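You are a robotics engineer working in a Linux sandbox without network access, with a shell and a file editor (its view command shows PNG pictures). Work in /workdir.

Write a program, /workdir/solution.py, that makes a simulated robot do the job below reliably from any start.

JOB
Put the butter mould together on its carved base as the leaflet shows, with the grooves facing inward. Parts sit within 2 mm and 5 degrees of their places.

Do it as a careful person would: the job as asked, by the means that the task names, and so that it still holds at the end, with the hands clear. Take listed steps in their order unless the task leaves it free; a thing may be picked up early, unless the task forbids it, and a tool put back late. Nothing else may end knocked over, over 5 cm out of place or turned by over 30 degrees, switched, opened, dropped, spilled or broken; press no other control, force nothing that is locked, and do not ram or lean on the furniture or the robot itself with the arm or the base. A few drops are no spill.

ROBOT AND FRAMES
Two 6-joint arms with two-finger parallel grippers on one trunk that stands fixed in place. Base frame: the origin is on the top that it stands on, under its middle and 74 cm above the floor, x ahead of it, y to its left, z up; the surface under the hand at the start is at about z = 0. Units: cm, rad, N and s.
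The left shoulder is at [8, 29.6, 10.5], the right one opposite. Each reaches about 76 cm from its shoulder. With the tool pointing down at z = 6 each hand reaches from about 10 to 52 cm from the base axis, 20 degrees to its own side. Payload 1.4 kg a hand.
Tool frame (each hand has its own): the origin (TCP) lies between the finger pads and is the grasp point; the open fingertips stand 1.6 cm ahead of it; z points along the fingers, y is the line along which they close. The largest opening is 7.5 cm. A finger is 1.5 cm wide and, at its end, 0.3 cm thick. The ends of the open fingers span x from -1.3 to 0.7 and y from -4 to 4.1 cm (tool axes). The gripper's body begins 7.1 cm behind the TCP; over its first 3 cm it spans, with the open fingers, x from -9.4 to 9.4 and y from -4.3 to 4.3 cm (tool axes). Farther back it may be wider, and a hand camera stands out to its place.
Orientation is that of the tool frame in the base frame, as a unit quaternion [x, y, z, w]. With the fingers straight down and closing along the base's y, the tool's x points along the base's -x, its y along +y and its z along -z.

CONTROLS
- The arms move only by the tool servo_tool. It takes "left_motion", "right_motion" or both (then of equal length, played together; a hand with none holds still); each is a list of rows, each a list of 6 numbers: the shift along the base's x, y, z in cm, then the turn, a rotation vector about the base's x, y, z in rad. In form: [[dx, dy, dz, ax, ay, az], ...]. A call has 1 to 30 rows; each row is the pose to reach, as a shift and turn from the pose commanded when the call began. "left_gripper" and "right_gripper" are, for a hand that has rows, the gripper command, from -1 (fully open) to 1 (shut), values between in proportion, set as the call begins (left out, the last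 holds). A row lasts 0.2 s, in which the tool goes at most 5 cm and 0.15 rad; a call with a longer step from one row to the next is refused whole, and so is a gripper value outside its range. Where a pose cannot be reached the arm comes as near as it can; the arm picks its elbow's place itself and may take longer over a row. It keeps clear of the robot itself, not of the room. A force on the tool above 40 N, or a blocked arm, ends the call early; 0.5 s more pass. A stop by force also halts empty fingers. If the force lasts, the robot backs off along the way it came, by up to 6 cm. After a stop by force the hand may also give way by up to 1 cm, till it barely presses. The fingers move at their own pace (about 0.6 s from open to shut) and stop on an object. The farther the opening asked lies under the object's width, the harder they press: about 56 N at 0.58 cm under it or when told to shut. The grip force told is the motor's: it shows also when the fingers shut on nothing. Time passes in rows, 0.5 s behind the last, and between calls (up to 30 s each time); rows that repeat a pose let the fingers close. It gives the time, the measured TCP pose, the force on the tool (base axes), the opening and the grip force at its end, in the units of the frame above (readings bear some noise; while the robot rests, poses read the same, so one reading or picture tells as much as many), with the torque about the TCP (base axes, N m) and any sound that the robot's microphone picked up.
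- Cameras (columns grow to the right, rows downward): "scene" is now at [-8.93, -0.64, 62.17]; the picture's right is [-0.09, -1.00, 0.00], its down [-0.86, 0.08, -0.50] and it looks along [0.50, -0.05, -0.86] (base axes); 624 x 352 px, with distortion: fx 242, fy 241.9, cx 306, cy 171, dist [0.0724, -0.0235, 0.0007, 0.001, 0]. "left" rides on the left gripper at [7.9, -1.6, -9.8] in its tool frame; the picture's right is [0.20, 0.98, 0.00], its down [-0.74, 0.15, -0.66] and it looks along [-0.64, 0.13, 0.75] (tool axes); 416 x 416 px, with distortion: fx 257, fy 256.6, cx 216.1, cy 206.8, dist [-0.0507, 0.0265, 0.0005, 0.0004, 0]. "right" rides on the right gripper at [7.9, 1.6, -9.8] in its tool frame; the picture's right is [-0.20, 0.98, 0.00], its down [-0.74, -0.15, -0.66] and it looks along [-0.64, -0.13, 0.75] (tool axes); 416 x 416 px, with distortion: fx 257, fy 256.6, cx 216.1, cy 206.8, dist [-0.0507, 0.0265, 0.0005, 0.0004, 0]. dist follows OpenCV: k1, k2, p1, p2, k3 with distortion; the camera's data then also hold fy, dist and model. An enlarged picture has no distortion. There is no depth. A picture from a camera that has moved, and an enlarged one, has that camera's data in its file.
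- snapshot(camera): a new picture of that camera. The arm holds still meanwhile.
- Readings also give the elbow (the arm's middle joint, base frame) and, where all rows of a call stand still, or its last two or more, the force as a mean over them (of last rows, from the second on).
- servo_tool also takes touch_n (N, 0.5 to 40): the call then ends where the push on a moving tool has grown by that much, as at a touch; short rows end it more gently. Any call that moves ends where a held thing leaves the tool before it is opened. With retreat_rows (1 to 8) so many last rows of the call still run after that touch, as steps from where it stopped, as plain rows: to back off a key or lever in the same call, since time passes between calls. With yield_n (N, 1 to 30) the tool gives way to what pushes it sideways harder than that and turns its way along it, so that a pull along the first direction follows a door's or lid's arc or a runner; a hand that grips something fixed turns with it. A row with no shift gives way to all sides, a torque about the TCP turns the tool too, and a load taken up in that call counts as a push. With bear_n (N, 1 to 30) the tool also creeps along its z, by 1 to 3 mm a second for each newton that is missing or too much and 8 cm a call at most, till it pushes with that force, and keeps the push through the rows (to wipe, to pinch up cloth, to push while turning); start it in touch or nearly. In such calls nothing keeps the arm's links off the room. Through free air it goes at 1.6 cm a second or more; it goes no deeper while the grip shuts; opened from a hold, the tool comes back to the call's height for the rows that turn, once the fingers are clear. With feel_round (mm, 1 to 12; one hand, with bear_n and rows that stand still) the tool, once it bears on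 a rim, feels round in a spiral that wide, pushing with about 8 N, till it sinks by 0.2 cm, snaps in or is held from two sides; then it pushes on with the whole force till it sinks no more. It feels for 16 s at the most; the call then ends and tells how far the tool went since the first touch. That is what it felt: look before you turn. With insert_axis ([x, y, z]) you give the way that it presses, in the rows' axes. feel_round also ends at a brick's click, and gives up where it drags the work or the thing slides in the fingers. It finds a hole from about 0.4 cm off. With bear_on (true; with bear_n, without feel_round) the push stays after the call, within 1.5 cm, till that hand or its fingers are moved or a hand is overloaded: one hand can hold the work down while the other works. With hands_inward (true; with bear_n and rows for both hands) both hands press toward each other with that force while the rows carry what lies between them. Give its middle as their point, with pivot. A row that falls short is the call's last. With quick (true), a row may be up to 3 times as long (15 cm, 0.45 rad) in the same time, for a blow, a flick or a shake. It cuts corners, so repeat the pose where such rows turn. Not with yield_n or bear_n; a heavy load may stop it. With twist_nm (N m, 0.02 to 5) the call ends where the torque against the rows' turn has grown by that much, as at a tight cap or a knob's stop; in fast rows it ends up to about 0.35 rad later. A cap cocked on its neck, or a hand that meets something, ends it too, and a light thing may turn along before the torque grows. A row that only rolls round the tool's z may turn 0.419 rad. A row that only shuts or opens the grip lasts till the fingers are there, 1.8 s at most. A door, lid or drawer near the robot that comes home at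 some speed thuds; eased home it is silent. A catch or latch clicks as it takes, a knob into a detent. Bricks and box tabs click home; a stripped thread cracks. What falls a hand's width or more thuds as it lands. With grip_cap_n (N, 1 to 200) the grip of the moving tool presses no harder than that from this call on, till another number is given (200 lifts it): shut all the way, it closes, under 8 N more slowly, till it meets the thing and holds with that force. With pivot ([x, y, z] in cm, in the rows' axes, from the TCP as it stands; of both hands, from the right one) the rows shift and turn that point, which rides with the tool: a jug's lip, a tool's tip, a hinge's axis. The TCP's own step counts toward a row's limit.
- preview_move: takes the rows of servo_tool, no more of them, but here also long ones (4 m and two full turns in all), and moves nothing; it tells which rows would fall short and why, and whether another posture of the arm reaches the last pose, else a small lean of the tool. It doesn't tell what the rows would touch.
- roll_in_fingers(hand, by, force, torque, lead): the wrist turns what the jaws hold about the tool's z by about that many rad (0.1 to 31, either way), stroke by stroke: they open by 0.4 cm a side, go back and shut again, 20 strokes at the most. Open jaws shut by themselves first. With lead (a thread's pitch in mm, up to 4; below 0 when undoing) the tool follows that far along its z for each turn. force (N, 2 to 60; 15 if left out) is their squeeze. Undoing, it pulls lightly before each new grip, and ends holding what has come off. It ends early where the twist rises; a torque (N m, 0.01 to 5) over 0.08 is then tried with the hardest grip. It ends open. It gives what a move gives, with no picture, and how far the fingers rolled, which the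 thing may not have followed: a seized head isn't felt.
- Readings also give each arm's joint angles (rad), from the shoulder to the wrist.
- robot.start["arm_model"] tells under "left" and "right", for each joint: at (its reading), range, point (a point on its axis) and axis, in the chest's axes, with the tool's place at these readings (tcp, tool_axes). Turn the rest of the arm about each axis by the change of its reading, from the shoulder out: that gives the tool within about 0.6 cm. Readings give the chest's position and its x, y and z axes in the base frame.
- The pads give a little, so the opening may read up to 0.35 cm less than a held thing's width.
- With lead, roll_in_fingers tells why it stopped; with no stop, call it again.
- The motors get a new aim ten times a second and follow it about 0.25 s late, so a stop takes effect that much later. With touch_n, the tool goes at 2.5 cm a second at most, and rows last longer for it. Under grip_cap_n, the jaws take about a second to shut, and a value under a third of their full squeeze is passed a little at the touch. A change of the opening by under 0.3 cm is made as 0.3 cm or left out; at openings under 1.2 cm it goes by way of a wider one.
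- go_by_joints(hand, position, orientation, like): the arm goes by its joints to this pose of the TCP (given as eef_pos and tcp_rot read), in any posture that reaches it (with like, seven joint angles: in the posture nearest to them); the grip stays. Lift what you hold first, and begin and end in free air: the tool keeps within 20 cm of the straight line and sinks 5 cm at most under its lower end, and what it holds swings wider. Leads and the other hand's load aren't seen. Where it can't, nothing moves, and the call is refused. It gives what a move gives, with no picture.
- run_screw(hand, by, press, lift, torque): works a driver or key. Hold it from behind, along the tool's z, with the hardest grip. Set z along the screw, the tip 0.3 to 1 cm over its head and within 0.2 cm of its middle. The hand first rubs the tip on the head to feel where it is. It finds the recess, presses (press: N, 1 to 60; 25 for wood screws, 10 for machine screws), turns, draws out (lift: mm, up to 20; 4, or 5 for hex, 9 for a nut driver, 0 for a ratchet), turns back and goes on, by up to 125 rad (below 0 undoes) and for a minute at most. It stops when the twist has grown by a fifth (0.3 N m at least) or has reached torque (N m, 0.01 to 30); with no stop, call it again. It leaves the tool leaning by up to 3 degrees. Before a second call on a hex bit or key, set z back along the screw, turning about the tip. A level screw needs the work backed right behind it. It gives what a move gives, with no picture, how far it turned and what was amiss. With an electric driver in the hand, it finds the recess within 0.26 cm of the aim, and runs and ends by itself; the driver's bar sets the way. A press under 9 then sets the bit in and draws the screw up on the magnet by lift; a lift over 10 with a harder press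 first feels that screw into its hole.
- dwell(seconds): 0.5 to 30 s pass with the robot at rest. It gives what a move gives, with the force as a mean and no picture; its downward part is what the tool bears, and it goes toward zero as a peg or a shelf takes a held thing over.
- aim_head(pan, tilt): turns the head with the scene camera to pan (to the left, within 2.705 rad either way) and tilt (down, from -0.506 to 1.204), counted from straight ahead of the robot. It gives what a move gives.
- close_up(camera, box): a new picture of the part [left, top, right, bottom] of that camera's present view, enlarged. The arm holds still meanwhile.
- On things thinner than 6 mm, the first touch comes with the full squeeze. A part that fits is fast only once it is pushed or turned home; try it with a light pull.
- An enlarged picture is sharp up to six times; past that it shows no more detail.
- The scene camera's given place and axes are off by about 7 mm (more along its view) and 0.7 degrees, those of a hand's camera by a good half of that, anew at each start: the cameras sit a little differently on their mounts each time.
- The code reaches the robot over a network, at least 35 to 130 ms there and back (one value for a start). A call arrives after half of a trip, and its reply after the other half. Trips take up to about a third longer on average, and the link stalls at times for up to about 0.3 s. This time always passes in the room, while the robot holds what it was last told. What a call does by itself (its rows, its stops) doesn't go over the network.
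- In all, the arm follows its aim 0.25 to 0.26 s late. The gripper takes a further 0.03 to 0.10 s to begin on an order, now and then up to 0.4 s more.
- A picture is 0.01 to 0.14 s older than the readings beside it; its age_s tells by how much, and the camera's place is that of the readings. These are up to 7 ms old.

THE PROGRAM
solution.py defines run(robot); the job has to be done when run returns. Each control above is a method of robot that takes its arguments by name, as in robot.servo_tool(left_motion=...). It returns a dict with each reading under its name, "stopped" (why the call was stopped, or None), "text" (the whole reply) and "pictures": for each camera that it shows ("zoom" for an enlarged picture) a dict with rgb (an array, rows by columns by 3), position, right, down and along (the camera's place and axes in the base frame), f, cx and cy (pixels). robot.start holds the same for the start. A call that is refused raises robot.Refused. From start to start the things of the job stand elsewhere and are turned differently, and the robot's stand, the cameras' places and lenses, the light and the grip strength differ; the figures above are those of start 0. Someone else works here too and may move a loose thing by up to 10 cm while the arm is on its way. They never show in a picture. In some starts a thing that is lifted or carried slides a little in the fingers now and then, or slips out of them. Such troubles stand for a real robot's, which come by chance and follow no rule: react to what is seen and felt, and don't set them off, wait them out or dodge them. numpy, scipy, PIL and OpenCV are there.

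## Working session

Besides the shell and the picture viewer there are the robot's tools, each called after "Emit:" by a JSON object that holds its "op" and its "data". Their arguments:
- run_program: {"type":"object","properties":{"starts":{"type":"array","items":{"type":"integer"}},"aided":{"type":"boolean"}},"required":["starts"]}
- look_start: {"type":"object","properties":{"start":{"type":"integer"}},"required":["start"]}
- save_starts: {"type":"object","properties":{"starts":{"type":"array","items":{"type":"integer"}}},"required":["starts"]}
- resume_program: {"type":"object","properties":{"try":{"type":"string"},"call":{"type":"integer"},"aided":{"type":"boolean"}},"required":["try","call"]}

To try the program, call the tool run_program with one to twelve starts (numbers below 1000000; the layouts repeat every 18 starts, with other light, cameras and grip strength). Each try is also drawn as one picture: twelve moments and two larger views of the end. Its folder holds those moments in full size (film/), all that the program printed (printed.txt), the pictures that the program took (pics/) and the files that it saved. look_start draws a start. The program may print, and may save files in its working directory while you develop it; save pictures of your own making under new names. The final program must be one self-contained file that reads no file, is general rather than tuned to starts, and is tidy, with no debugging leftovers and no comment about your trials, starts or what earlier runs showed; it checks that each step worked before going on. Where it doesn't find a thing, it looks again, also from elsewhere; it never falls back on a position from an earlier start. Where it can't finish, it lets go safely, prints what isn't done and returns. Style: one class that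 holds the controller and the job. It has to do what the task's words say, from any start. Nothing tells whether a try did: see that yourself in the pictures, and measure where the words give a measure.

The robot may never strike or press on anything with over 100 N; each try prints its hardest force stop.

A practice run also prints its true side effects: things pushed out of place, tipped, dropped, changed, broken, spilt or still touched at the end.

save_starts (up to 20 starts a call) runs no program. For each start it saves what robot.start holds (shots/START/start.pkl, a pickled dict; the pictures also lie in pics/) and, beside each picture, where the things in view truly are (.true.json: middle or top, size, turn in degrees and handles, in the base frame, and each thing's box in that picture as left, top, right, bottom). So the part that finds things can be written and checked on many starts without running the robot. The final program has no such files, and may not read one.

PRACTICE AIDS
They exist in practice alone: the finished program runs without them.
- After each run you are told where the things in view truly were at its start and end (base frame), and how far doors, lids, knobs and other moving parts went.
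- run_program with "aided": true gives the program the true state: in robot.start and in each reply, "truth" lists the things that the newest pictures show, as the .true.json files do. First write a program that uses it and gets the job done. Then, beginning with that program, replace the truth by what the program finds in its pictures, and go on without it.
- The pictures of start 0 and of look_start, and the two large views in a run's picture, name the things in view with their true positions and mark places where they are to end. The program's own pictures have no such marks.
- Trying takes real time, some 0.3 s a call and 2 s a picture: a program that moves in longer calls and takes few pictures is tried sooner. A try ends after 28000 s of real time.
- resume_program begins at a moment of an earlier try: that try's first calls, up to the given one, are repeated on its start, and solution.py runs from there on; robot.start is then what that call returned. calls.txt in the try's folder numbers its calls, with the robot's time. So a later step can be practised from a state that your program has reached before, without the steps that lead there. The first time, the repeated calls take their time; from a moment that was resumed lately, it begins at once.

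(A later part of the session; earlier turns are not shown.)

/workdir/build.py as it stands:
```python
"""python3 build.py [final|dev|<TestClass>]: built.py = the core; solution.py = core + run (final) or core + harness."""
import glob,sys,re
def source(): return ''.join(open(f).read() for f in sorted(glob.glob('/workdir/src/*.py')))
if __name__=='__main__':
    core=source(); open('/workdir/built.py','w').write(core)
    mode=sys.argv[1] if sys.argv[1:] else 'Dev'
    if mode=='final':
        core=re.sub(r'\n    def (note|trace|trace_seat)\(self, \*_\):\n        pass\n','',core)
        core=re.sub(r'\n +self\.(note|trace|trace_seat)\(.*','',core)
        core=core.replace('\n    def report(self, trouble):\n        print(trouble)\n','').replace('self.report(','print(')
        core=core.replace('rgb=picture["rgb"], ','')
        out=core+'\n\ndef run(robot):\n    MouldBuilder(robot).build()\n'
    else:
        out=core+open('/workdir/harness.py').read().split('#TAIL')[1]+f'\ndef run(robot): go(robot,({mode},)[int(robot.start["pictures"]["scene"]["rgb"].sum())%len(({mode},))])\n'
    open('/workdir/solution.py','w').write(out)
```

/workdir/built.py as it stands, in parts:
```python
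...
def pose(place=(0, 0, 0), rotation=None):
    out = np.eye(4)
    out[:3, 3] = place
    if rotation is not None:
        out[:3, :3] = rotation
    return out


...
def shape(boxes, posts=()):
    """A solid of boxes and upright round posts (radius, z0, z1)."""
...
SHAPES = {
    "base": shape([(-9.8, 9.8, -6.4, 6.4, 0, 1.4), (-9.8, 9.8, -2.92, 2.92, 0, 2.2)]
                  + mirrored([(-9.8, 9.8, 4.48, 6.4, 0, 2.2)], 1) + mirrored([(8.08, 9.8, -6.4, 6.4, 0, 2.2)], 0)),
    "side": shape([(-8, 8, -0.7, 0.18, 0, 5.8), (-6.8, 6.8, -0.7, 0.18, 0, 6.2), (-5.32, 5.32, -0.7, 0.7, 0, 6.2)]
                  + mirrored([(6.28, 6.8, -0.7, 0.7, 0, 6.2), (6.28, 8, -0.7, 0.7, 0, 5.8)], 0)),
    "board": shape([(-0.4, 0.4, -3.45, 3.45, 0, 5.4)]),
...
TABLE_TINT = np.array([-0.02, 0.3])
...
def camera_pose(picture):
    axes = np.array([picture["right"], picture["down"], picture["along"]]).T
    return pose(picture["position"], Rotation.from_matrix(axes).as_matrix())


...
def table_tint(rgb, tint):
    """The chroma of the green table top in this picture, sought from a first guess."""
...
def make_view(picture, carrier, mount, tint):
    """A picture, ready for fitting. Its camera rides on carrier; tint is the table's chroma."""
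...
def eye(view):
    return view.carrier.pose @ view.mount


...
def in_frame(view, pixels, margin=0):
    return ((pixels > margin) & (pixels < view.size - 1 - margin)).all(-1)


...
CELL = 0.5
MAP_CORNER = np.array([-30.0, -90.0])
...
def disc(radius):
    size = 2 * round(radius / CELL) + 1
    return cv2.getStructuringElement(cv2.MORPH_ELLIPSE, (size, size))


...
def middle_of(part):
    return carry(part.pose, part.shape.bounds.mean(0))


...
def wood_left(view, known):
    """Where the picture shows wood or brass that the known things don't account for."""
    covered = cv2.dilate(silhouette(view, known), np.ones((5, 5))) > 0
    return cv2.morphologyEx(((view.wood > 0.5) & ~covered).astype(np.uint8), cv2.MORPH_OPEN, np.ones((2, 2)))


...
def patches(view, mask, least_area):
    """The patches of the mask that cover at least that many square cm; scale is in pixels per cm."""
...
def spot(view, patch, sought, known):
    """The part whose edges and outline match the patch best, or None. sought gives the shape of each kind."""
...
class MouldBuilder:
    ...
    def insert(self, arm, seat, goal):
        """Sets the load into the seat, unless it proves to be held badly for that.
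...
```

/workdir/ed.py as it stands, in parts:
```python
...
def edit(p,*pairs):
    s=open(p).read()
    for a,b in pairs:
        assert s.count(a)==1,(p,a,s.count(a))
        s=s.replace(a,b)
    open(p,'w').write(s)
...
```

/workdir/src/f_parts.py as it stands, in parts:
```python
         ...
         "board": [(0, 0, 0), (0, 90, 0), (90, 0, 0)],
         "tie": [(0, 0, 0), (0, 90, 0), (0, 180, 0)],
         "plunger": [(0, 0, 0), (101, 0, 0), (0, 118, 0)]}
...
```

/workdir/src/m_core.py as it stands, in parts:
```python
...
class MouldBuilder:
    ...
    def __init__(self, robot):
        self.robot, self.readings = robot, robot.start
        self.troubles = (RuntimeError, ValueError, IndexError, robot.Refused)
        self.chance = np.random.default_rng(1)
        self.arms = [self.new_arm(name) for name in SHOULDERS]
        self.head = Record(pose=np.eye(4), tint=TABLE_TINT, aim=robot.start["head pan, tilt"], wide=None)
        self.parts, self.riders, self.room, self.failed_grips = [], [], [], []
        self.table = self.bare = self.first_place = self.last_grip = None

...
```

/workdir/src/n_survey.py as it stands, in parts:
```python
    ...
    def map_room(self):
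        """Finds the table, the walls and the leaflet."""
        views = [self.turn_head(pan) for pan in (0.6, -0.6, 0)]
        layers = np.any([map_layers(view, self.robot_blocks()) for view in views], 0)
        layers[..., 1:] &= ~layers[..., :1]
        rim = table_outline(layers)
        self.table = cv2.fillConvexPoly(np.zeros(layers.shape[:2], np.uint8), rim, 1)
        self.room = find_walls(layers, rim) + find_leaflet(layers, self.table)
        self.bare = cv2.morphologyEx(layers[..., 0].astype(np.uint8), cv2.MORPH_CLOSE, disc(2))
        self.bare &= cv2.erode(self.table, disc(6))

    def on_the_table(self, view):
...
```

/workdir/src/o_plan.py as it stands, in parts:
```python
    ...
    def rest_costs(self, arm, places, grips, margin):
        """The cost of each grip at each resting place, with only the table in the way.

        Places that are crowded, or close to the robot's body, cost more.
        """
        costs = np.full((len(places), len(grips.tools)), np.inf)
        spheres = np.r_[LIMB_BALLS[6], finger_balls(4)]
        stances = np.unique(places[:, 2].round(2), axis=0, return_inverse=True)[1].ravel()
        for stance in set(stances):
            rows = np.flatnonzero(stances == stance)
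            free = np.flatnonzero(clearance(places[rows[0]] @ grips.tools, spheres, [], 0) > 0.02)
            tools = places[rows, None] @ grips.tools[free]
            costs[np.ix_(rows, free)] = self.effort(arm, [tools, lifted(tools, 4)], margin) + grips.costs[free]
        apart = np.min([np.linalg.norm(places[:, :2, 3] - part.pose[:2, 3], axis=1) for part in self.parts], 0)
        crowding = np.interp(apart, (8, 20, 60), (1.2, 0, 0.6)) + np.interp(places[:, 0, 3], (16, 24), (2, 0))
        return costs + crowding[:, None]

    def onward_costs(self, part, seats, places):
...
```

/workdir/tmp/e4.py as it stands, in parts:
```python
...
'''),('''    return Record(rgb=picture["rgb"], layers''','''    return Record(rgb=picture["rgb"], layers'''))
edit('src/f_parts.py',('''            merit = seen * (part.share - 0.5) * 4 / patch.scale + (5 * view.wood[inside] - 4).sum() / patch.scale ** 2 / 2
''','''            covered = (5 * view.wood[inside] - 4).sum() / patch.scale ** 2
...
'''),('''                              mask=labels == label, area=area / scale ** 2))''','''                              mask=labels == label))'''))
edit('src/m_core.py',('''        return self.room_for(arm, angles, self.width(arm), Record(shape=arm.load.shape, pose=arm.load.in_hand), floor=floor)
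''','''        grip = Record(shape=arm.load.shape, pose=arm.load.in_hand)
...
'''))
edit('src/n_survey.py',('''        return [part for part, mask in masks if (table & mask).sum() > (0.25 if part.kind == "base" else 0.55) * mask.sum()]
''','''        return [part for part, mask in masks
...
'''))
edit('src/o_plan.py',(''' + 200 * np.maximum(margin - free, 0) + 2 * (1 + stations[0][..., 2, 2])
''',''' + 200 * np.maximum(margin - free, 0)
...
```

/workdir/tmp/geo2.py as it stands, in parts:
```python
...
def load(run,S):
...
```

```bash
cd /workdir && cat > tmp/e6.py <<'E'
import sys; sys.path.insert(0,'/workdir')
from ed import *
edit('src/n_survey.py',('''        self.bare &= cv2.erode(self.table, disc(6))
''','''        self.inland = cv2.distanceTransform(self.table, cv2.DIST_L2, 3) * CELL
        self.bare &= self.inland > 6
'''))
edit('src/m_core.py',('self.table = self.bare = self.first_place','self.table = self.bare = self.inland = self.first_place'))
edit('src/o_plan.py',('''        Places that are crowded, or close to the robot's body, cost more.''','''        Places cost more if they are crowded, close to the robot's body or near the rim of the known table.'''),
('''        return costs + crowding[:, None]
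''','''        columns, rows = ((places[:, :2, 3] - MAP_CORNER) / CELL).astype(int).T
        return costs + (crowding + np.interp(self.inland[rows, columns], (10, 22), (3, 0)))[:, None]
'''))
edit('src/f_parts.py',('''"tie": [(0, 0, 0), (0, 90, 0), (0, 180, 0)],''','''"tie": [(0, 0, 0), (0, 90, 0), (0, 180, 0), (90, 0, 0)],'''))
E
python3 tmp/e6.py; python3 build.py Dev; ls runs/025_start212/pics | grep png | sort -n | tail -42 | tr '\n' ' '; python3 - <<'E'
import cv2,numpy as np,glob
fs=sorted(glob.glob('/workdir/runs/025_start212/pics/*_zoom.png'),key=lambda f:int(f.split('/')[-1].split('_')[0]))[-9:]
ims=[]
for f in fs:
    im=cv2.resize(cv2.imread(f),(560,316)); cv2.putText(im,f.split('/')[-1],(5,20),0,.6,(255,255,255),2); ims.append(im)
cv2.imwrite('/workdir/tmp/a.png',np.vstack([np.hstack(ims[i:i+3]) for i in (0,3,6)]))
E
```

```text
2325_zoom.png 2326_zoom.png 2327_zoom.png 2328_zoom.png 2330_scene.png 2331_zoom.png 2332_zoom.png 2333_zoom.png 2334_zoom.png 2335_zoom.png 2336_zoom.png 2338_scene.png 2339_zoom.png 2340_zoom.png 2341_zoom.png 2342_zoom.png 2344_scene.png 2345_zoom.png 2346_zoom.png 2347_zoom.png 2348_zoom.png 2349_zoom.png 2351_scene.png 2352_zoom.png 2353_zoom.png 2354_zoom.png 2355_zoom.png 2356_zoom.png 2357_zoom.png 2359_scene.png 2363_scene.png 2364_right.png 2365_zoom.png 2368_scene.png 2369_zoom.png 2370_zoom.png 2371_zoom.png 2372_zoom.png 2373_zoom.png 2377_scene.png 2378_right.png 2379_zoom.png 
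```

View /workdir/tmp/a.png

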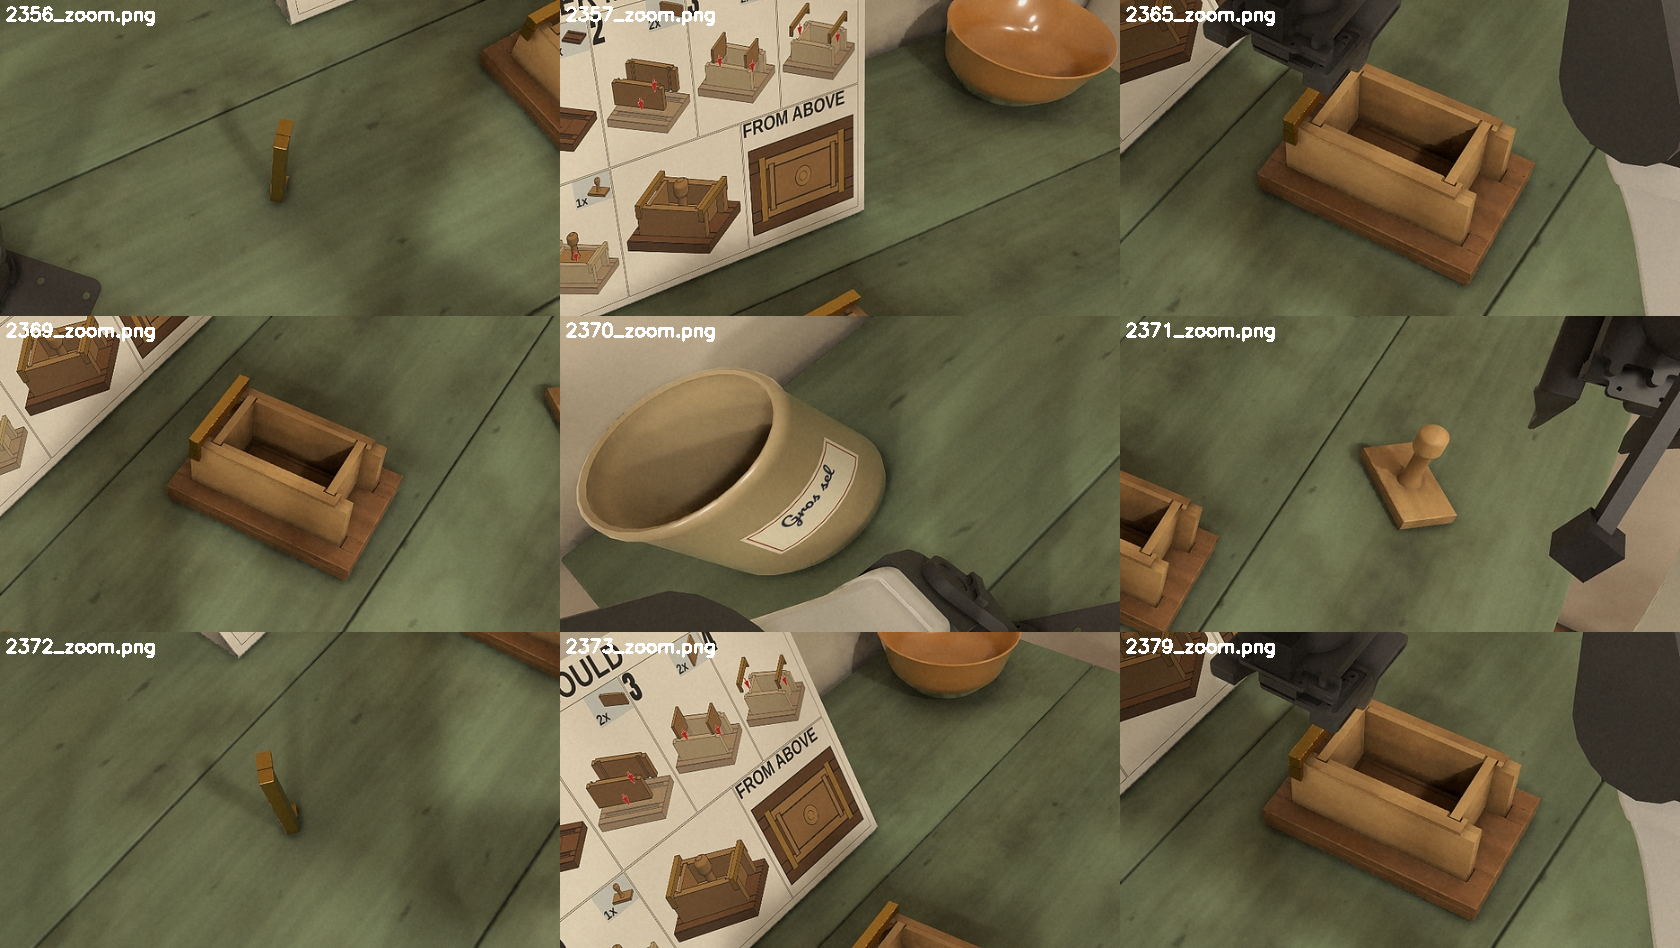

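```bash
cd /workdir && cat > tmp/t_spot.py <<'E'
import sys,json; sys.path.insert(0,'/workdir')
from built import *
def pic(f):
    p=json.load(open(f[:-3]+'json')); p['rgb']=cv2.imread(f)[...,::-1].copy(); return p
for n in sys.argv[2:]:
    p=pic(f'/workdir/runs/{sys.argv[1]}/pics/{n}_zoom.png'); t=table_tint(p['rgb'],TABLE_TINT)
    v=make_view(p,Record(pose=np.eye(4)),camera_pose(p),t)
    for pa in patches(v,wood_left(v,[]),3):
        if in_frame(v,pa.box.reshape(2,2),1).all():
            q=spot(v,pa,{k:SHAPES[k] for k in ('tie','board','side','plunger')},[])
            print(n,pa.box,round(pa.mask.sum()/pa.scale**2,1),q and (q.kind,middle_of(q).round(1),round(q.share,2),q.pose[:3,:3].round(2).tolist()))
E
python3 tmp/t_spot.py 025_start212 2356 2372; grep -c . runs/025_start212/calls.txt; python3 - <<'E'
import glob,json,numpy as np
fs=sorted(glob.glob('/workdir/runs/025_start212/pics/*_right.json'),key=lambda f:int(f.split('/')[-1].split('_')[0]))
print(' '.join(f.split('/')[-1][:-11]+str(np.round(json.load(open(f))['position']).astype(int)) for f in fs if int(f.split('/')[-1].split('_')[0])>1850))
E
```

```text
2356 [303 132 328 225] 8.9 ('tie', array([20.5,  9.7,  4.8]), np.float64(0.9), [[0.04, 0.0, -1.0], [-1.0, 0.0, -0.04], [0.0, 1.0, 0.0]])
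2372 [286 133 334 225] 10.0 ('tie', array([21.3, 10.6,  4.8]), np.float64(0.96), [[0.05, 0.0, -1.0], [-1.0, 0.0, -0.05], [0.0, 1.0, 0.0]])
2350
1852[ 47 -25  15] 1861[33 -6 23] 1865[36 -4 20] 1868[36 -4 19] 1875[36 -4 13] 1879[36 -4 16] 1885[12 -4 20] 1888[14  2 13] 1897[37 -3 20] 1901[37 -3 17] 1904[37 -3 16] 1909[37 -3 15] 1913[37 -3 18] 1919[ 24 -36  24] 1922[ 21 -26  12] 1932[ 26 -22  28] 1934[ 26 -22  21] 1939[ 27 -25  22] 1979[28  3 15] 1983[32  6  9] 1993[ 32 -24  29] 1997[ 33 -24  24] 2000[ 34 -24  23] 2006[ 34 -24  23] 2012[ 34 -24  24] 2018[ 34 -24  24] 2024[ 34 -24  24] 2039[ 33 -24  28] 2043[ 34 -24  24] 2046[ 34 -24  24] 2051[ 34 -23  23] 2054[ 34 -23  23] 2058[ 34 -24  24] 2063[ 34 -23  22] 2066[ 34 -23  22] 2070[ 33 -23  24] 2075[ 34 -23  23] 2078[ 34 -23  23] 2082[ 33 -24  24] 2089[ 32 -20  24] 2104[ 45 -33  20] 2106[ 45 -33  11] 2111[ 44 -33  12] 2121[ 39 -34  22] 2124[ 38 -35  12] 2134[ 27 -40  26] 2136[ 27 -41  21] 2141[ 26 -42  22] 2147[ 26 -37  24] 2150[ 26 -37  21] 2159[28  6 28] 2161[28  8 19] 2167[27  8 23] 2173[ 8  9 15] 2198[45 -6 20] 2364[ 49 -19  22] 2378[ 49 -19  22]
```

```bash
cd /workdir && python3 - <<'E'
import cv2,numpy as np,glob
d='/workdir/runs/025_start212/pics/'
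ims=[]
for n in (1983,2000,2006,2024,2046,2082):
    a=cv2.imread(f'{d}{n}_right.png'); z=cv2.imread(f'{d}{n+1}_zoom.png')
    z=np.zeros((416,440,3),np.uint8) if z is None else cv2.resize(z,(738,416))[:,150:590]
    im=np.hstack([a,z]); cv2.putText(im,str(n),(5,20),0,.6,(255,255,255),2); ims.append(im)
cv2.imwrite('/workdir/tmp/a.png',np.vstack([np.hstack(ims[i:i+2]) for i in (0,2,4)]))
E
```

```text
[ WARN:0@0.014] global loadsave.cpp:275 findDecoder imread_('/workdir/runs/025_start212/pics/1984_zoom.png'): can't open/read file: check file path/integrity
```

View /workdir/tmp/a.png

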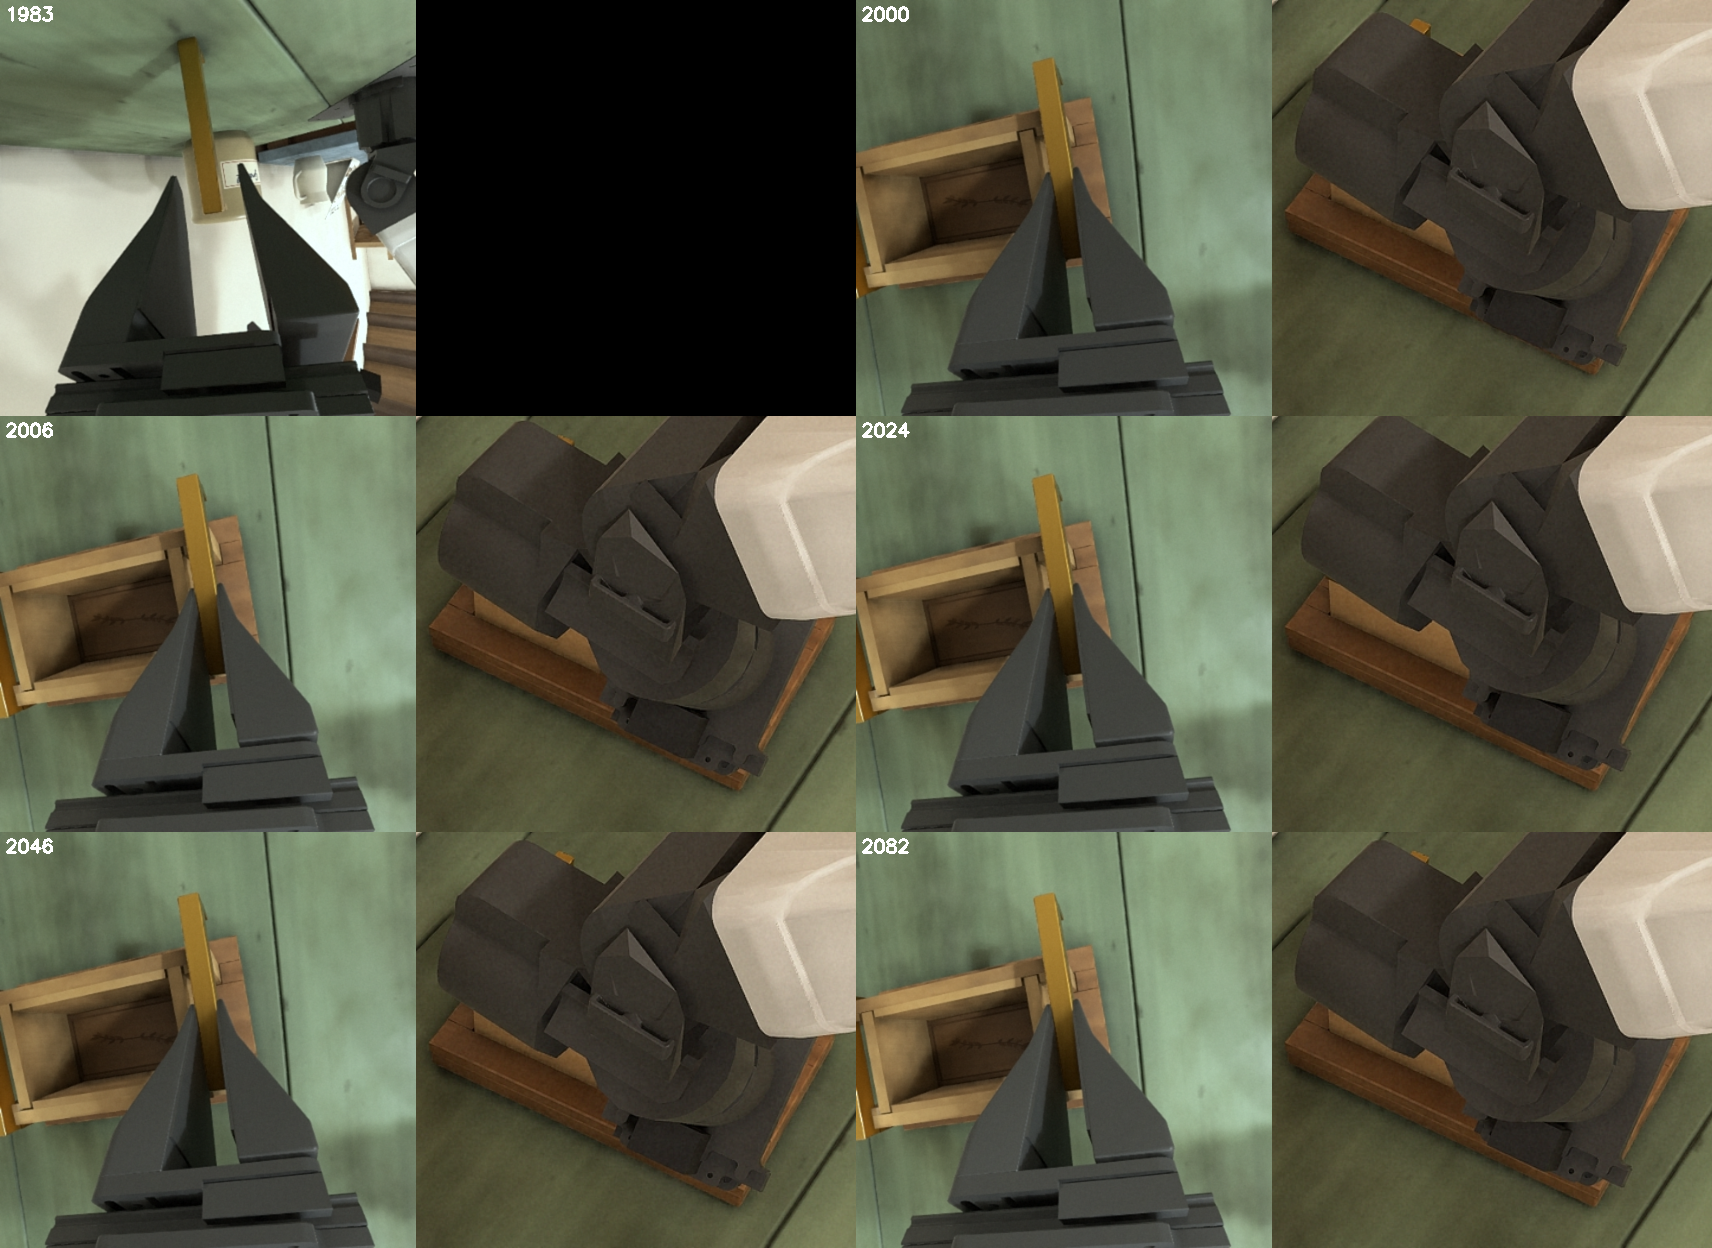

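```bash
cd /workdir && python3 - <<'E'
import cv2,numpy as np,glob
d='/workdir/runs/025_start215/pics/'
fs=sorted(glob.glob(d+'*.png'),key=lambda f:int(f.split('/')[-1].split('_')[0]))
fs=[f for f in fs if int(f.split('/')[-1].split('_')[0])>245 and 'zoom' not in f]
ims=[]
for f in fs[-24:]:
    a=cv2.imread(f); a=a if a.shape[1]==416 else a[:,200:552]
    im=cv2.resize(a,(280,280)); cv2.putText(im,f.split('/')[-1][:-4],(5,20),0,.6,(255,255,255),2); ims.append(im)
while len(ims)%6: ims.append(ims[0]*0)
cv2.imwrite('/workdir/tmp/a.png',np.vstack([np.hstack(ims[i:i+6]) for i in range(0,len(ims),6)]))
E
```

```text
(no output)
```

View /workdir/tmp/a.png

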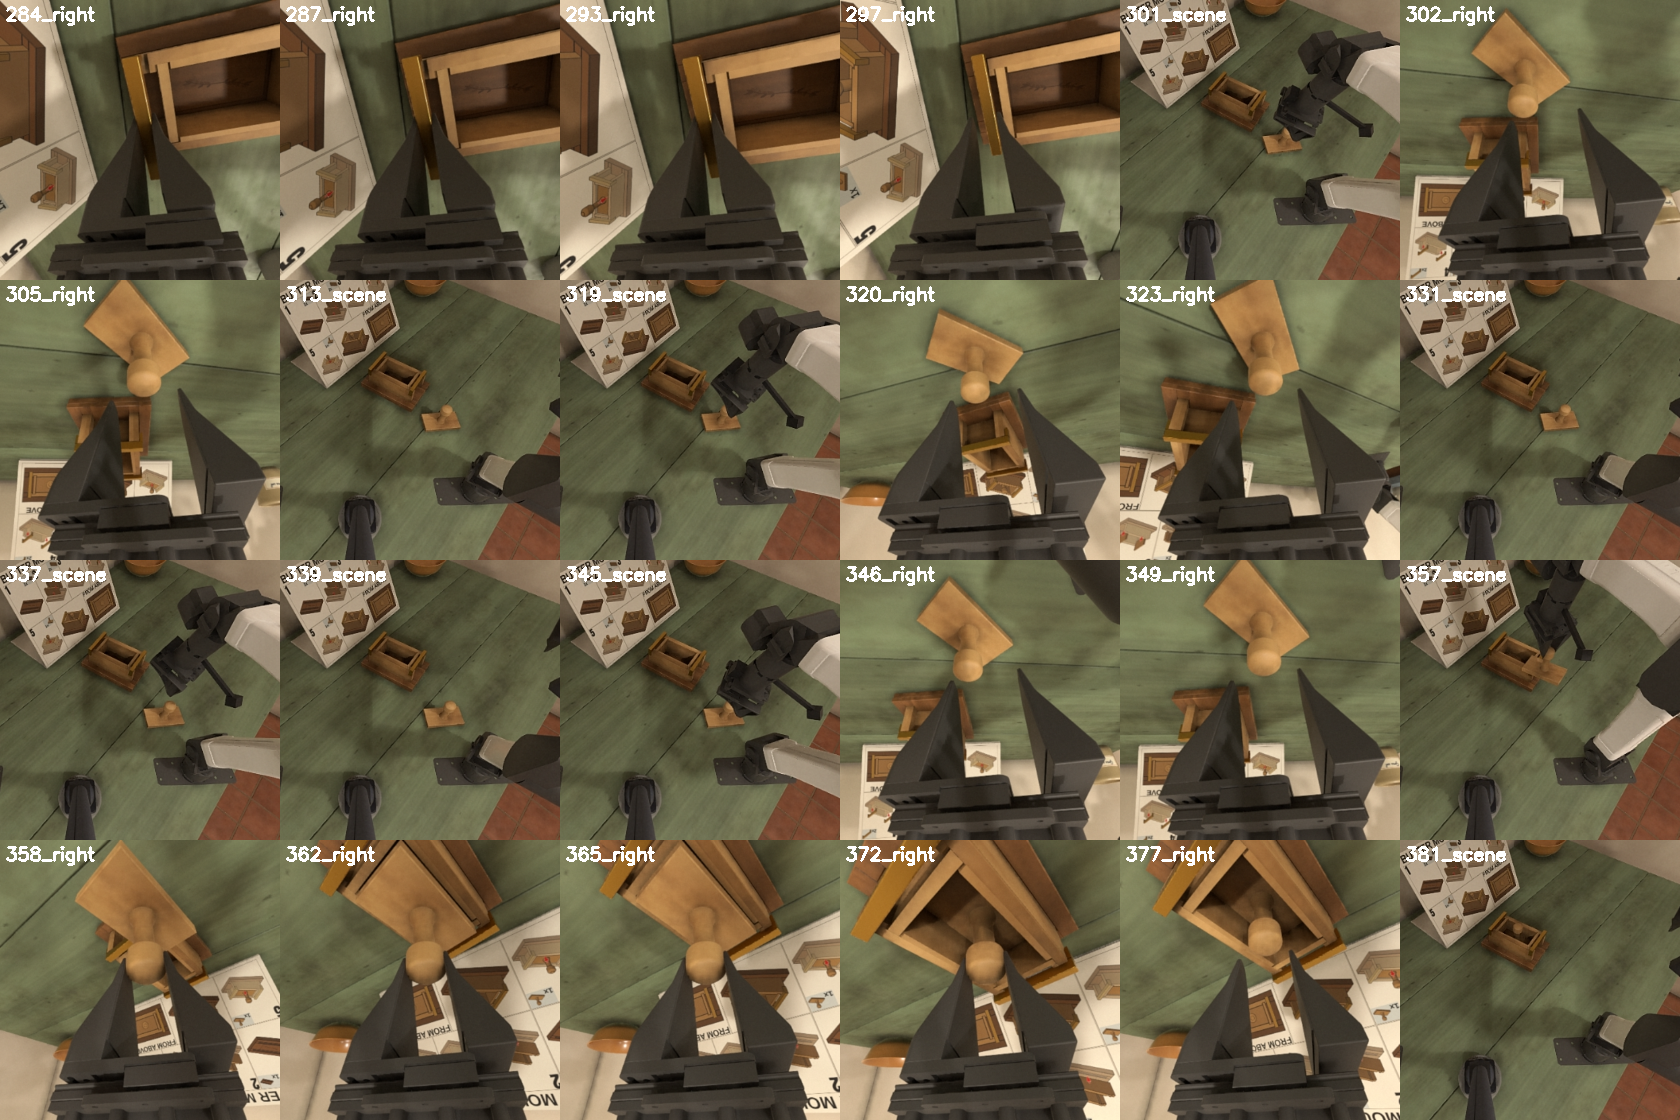

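```bash
cd /workdir && python3 - <<'E'
import glob,re,collections
tot=collections.Counter()
for f in sorted(glob.glob('runs/0[12][0-9]_start*/dev.txt')):
    L=open(f).read().splitlines(); plan=None; test=False
    for i,l in enumerate(L):
        if ' plan ' in l and 'slant' in l: plan=l
        if 'TEST' in l: test=True
        if 'at grip' in l:
            test=False; g=l; p=plan
            if p: k=p.split()[3]; s=int(re.search(r'slant (\d+)',p).group(1)); tot[k,'hi' if s>25 else 'lo']+=1
        if 'slipped' in l and not test: print(f[5:17],l[:50],'|',re.search(r'slant.*\] ->',p).group(0),'|',g[:50])
print(sorted(tot.items()))
E
```

```text
010_start10/     raise RuntimeError(f"the {kind} slipped out of | slant 0 twist 0 pad [0. 0. 5.] -> | 52 82s at grip [-0.6 -1.0 -0.9 | -0.20 0.13 0.16] 
010_start10/ RuntimeError: the side slipped out of the fingers | slant 0 twist 0 pad [0. 0. 5.] -> | 52 82s at grip [-0.6 -1.0 -0.9 | -0.20 0.13 0.16] 
013_start26/ 64 97s TROUBLE the side slipped out of the fingers | slant 15 twist 0 pad [0. 0. 5.] -> | 60 92s at grip [-0.3 -0.3 -0.5 | 0.03 -0.00 0.21] 
014_start37/ 63 94s TROUBLE the side slipped out of the fingers | slant 30 twist 0 pad [0. 0. 5.] -> | 60 89s at grip [-0.3 -1.2 -1.3 | 0.07 0.28 -0.07] 
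015_start65/ 290 434s TROUBLE the plunger slipped out of the fi | slant 15 twist 0 pad [0.  0.  7.1] -> | 238 357s at grip [0.6 -0.9 0.3 | -0.17 -0.06 0.02]
016_start69/ 223 343s TROUBLE the tie slipped out of the finger | slant 52 twist 0 pad [0.  0.  2.6] -> | 221 340s at grip [0.0 -1.1 1.6 | 0.25 0.08 -0.05] 
016_start69/ 303 457s TROUBLE the plunger slipped out of the fi | slant 15 twist 0 pad [0.  0.  7.1] -> | 301 453s at grip [1.0 -0.9 3.1 | -0.08 -0.07 -0.03
017_start9/d 91 144s TROUBLE the side slipped out of the finger | slant 90 twist 0 pad [-4.   -0.22  3.1 ] -> | 89 141s at grip [0.6 -0.2 -0.0 | -0.18 -0.29 -0.14
021_start111 215 318s TROUBLE the tie slipped out of the finger | slant 45 twist 0 pad [0.  3.8 1.9] -> | 199 298s at grip [-0.2 -0.2 -1.5 | -0.10 -0.11 0.2
021_start111 251 368s TROUBLE the tie slipped out of the finger | slant 90 twist 0 pad [-0.37  0.    2.  ] -> | 232 337s at grip [0.3 -0.3 0.4 | 0.05 -0.09 0.03] 
022_start118 206 313s TROUBLE the tie slipped out of the finger | slant 23 twist 0 pad [0.  0.  2.6] -> | 203 310s at grip [1.0 0.1 -0.8 | 0.03 0.05 -0.17] 
023_start135 313 459s TROUBLE the tie slipped out of the finger | slant 15 twist 0 pad [0.  0.  2.2] -> | 311 457s at grip [0.1 -0.7 -1.1 | -0.11 0.06 -0.20
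023_start139 320 477s TROUBLE the tie slipped out of the finger | slant 30 twist 0 pad [0.  0.  2.2] -> | 316 470s at grip [0.0 -1.5 -2.8 | -0.05 0.18 -0.35
024_start133 717 1228s TROUBLE the tie slipped out of the finge | slant 165 twist 0 pad [0.  3.8 1.9] -> | 712 1218s at grip [-0.6 0.4 3.5 | 0.27 -0.09 0.20]
024_start142 63 96s TROUBLE the side slipped out of the fingers | slant 8 twist 40 pad [0. 0. 5.] -> | 60 90s at grip [-0.4 0.2 -0.3 | -0.11 -0.04 -0.12]
024_start142 188 270s TROUBLE the tie slipped out of the finger | slant 15 twist 0 pad [0.  0.  2.2] -> | 185 266s at grip [0.5 -0.8 0.3 | -0.15 -0.08 0.04]
[(('base', 'lo'), 11), (('board', 'hi'), 46), (('board', 'lo'), 154), (('plunger', 'hi'), 18), (('plunger', 'lo'), 61), (('side', 'hi'), 39), (('side', 'lo'), 155), (('tie', 'hi'), 89), (('tie', 'lo'), 174)]
```

```bash
cd /workdir && python3 build.py Dev
```

```text
(no output)
```

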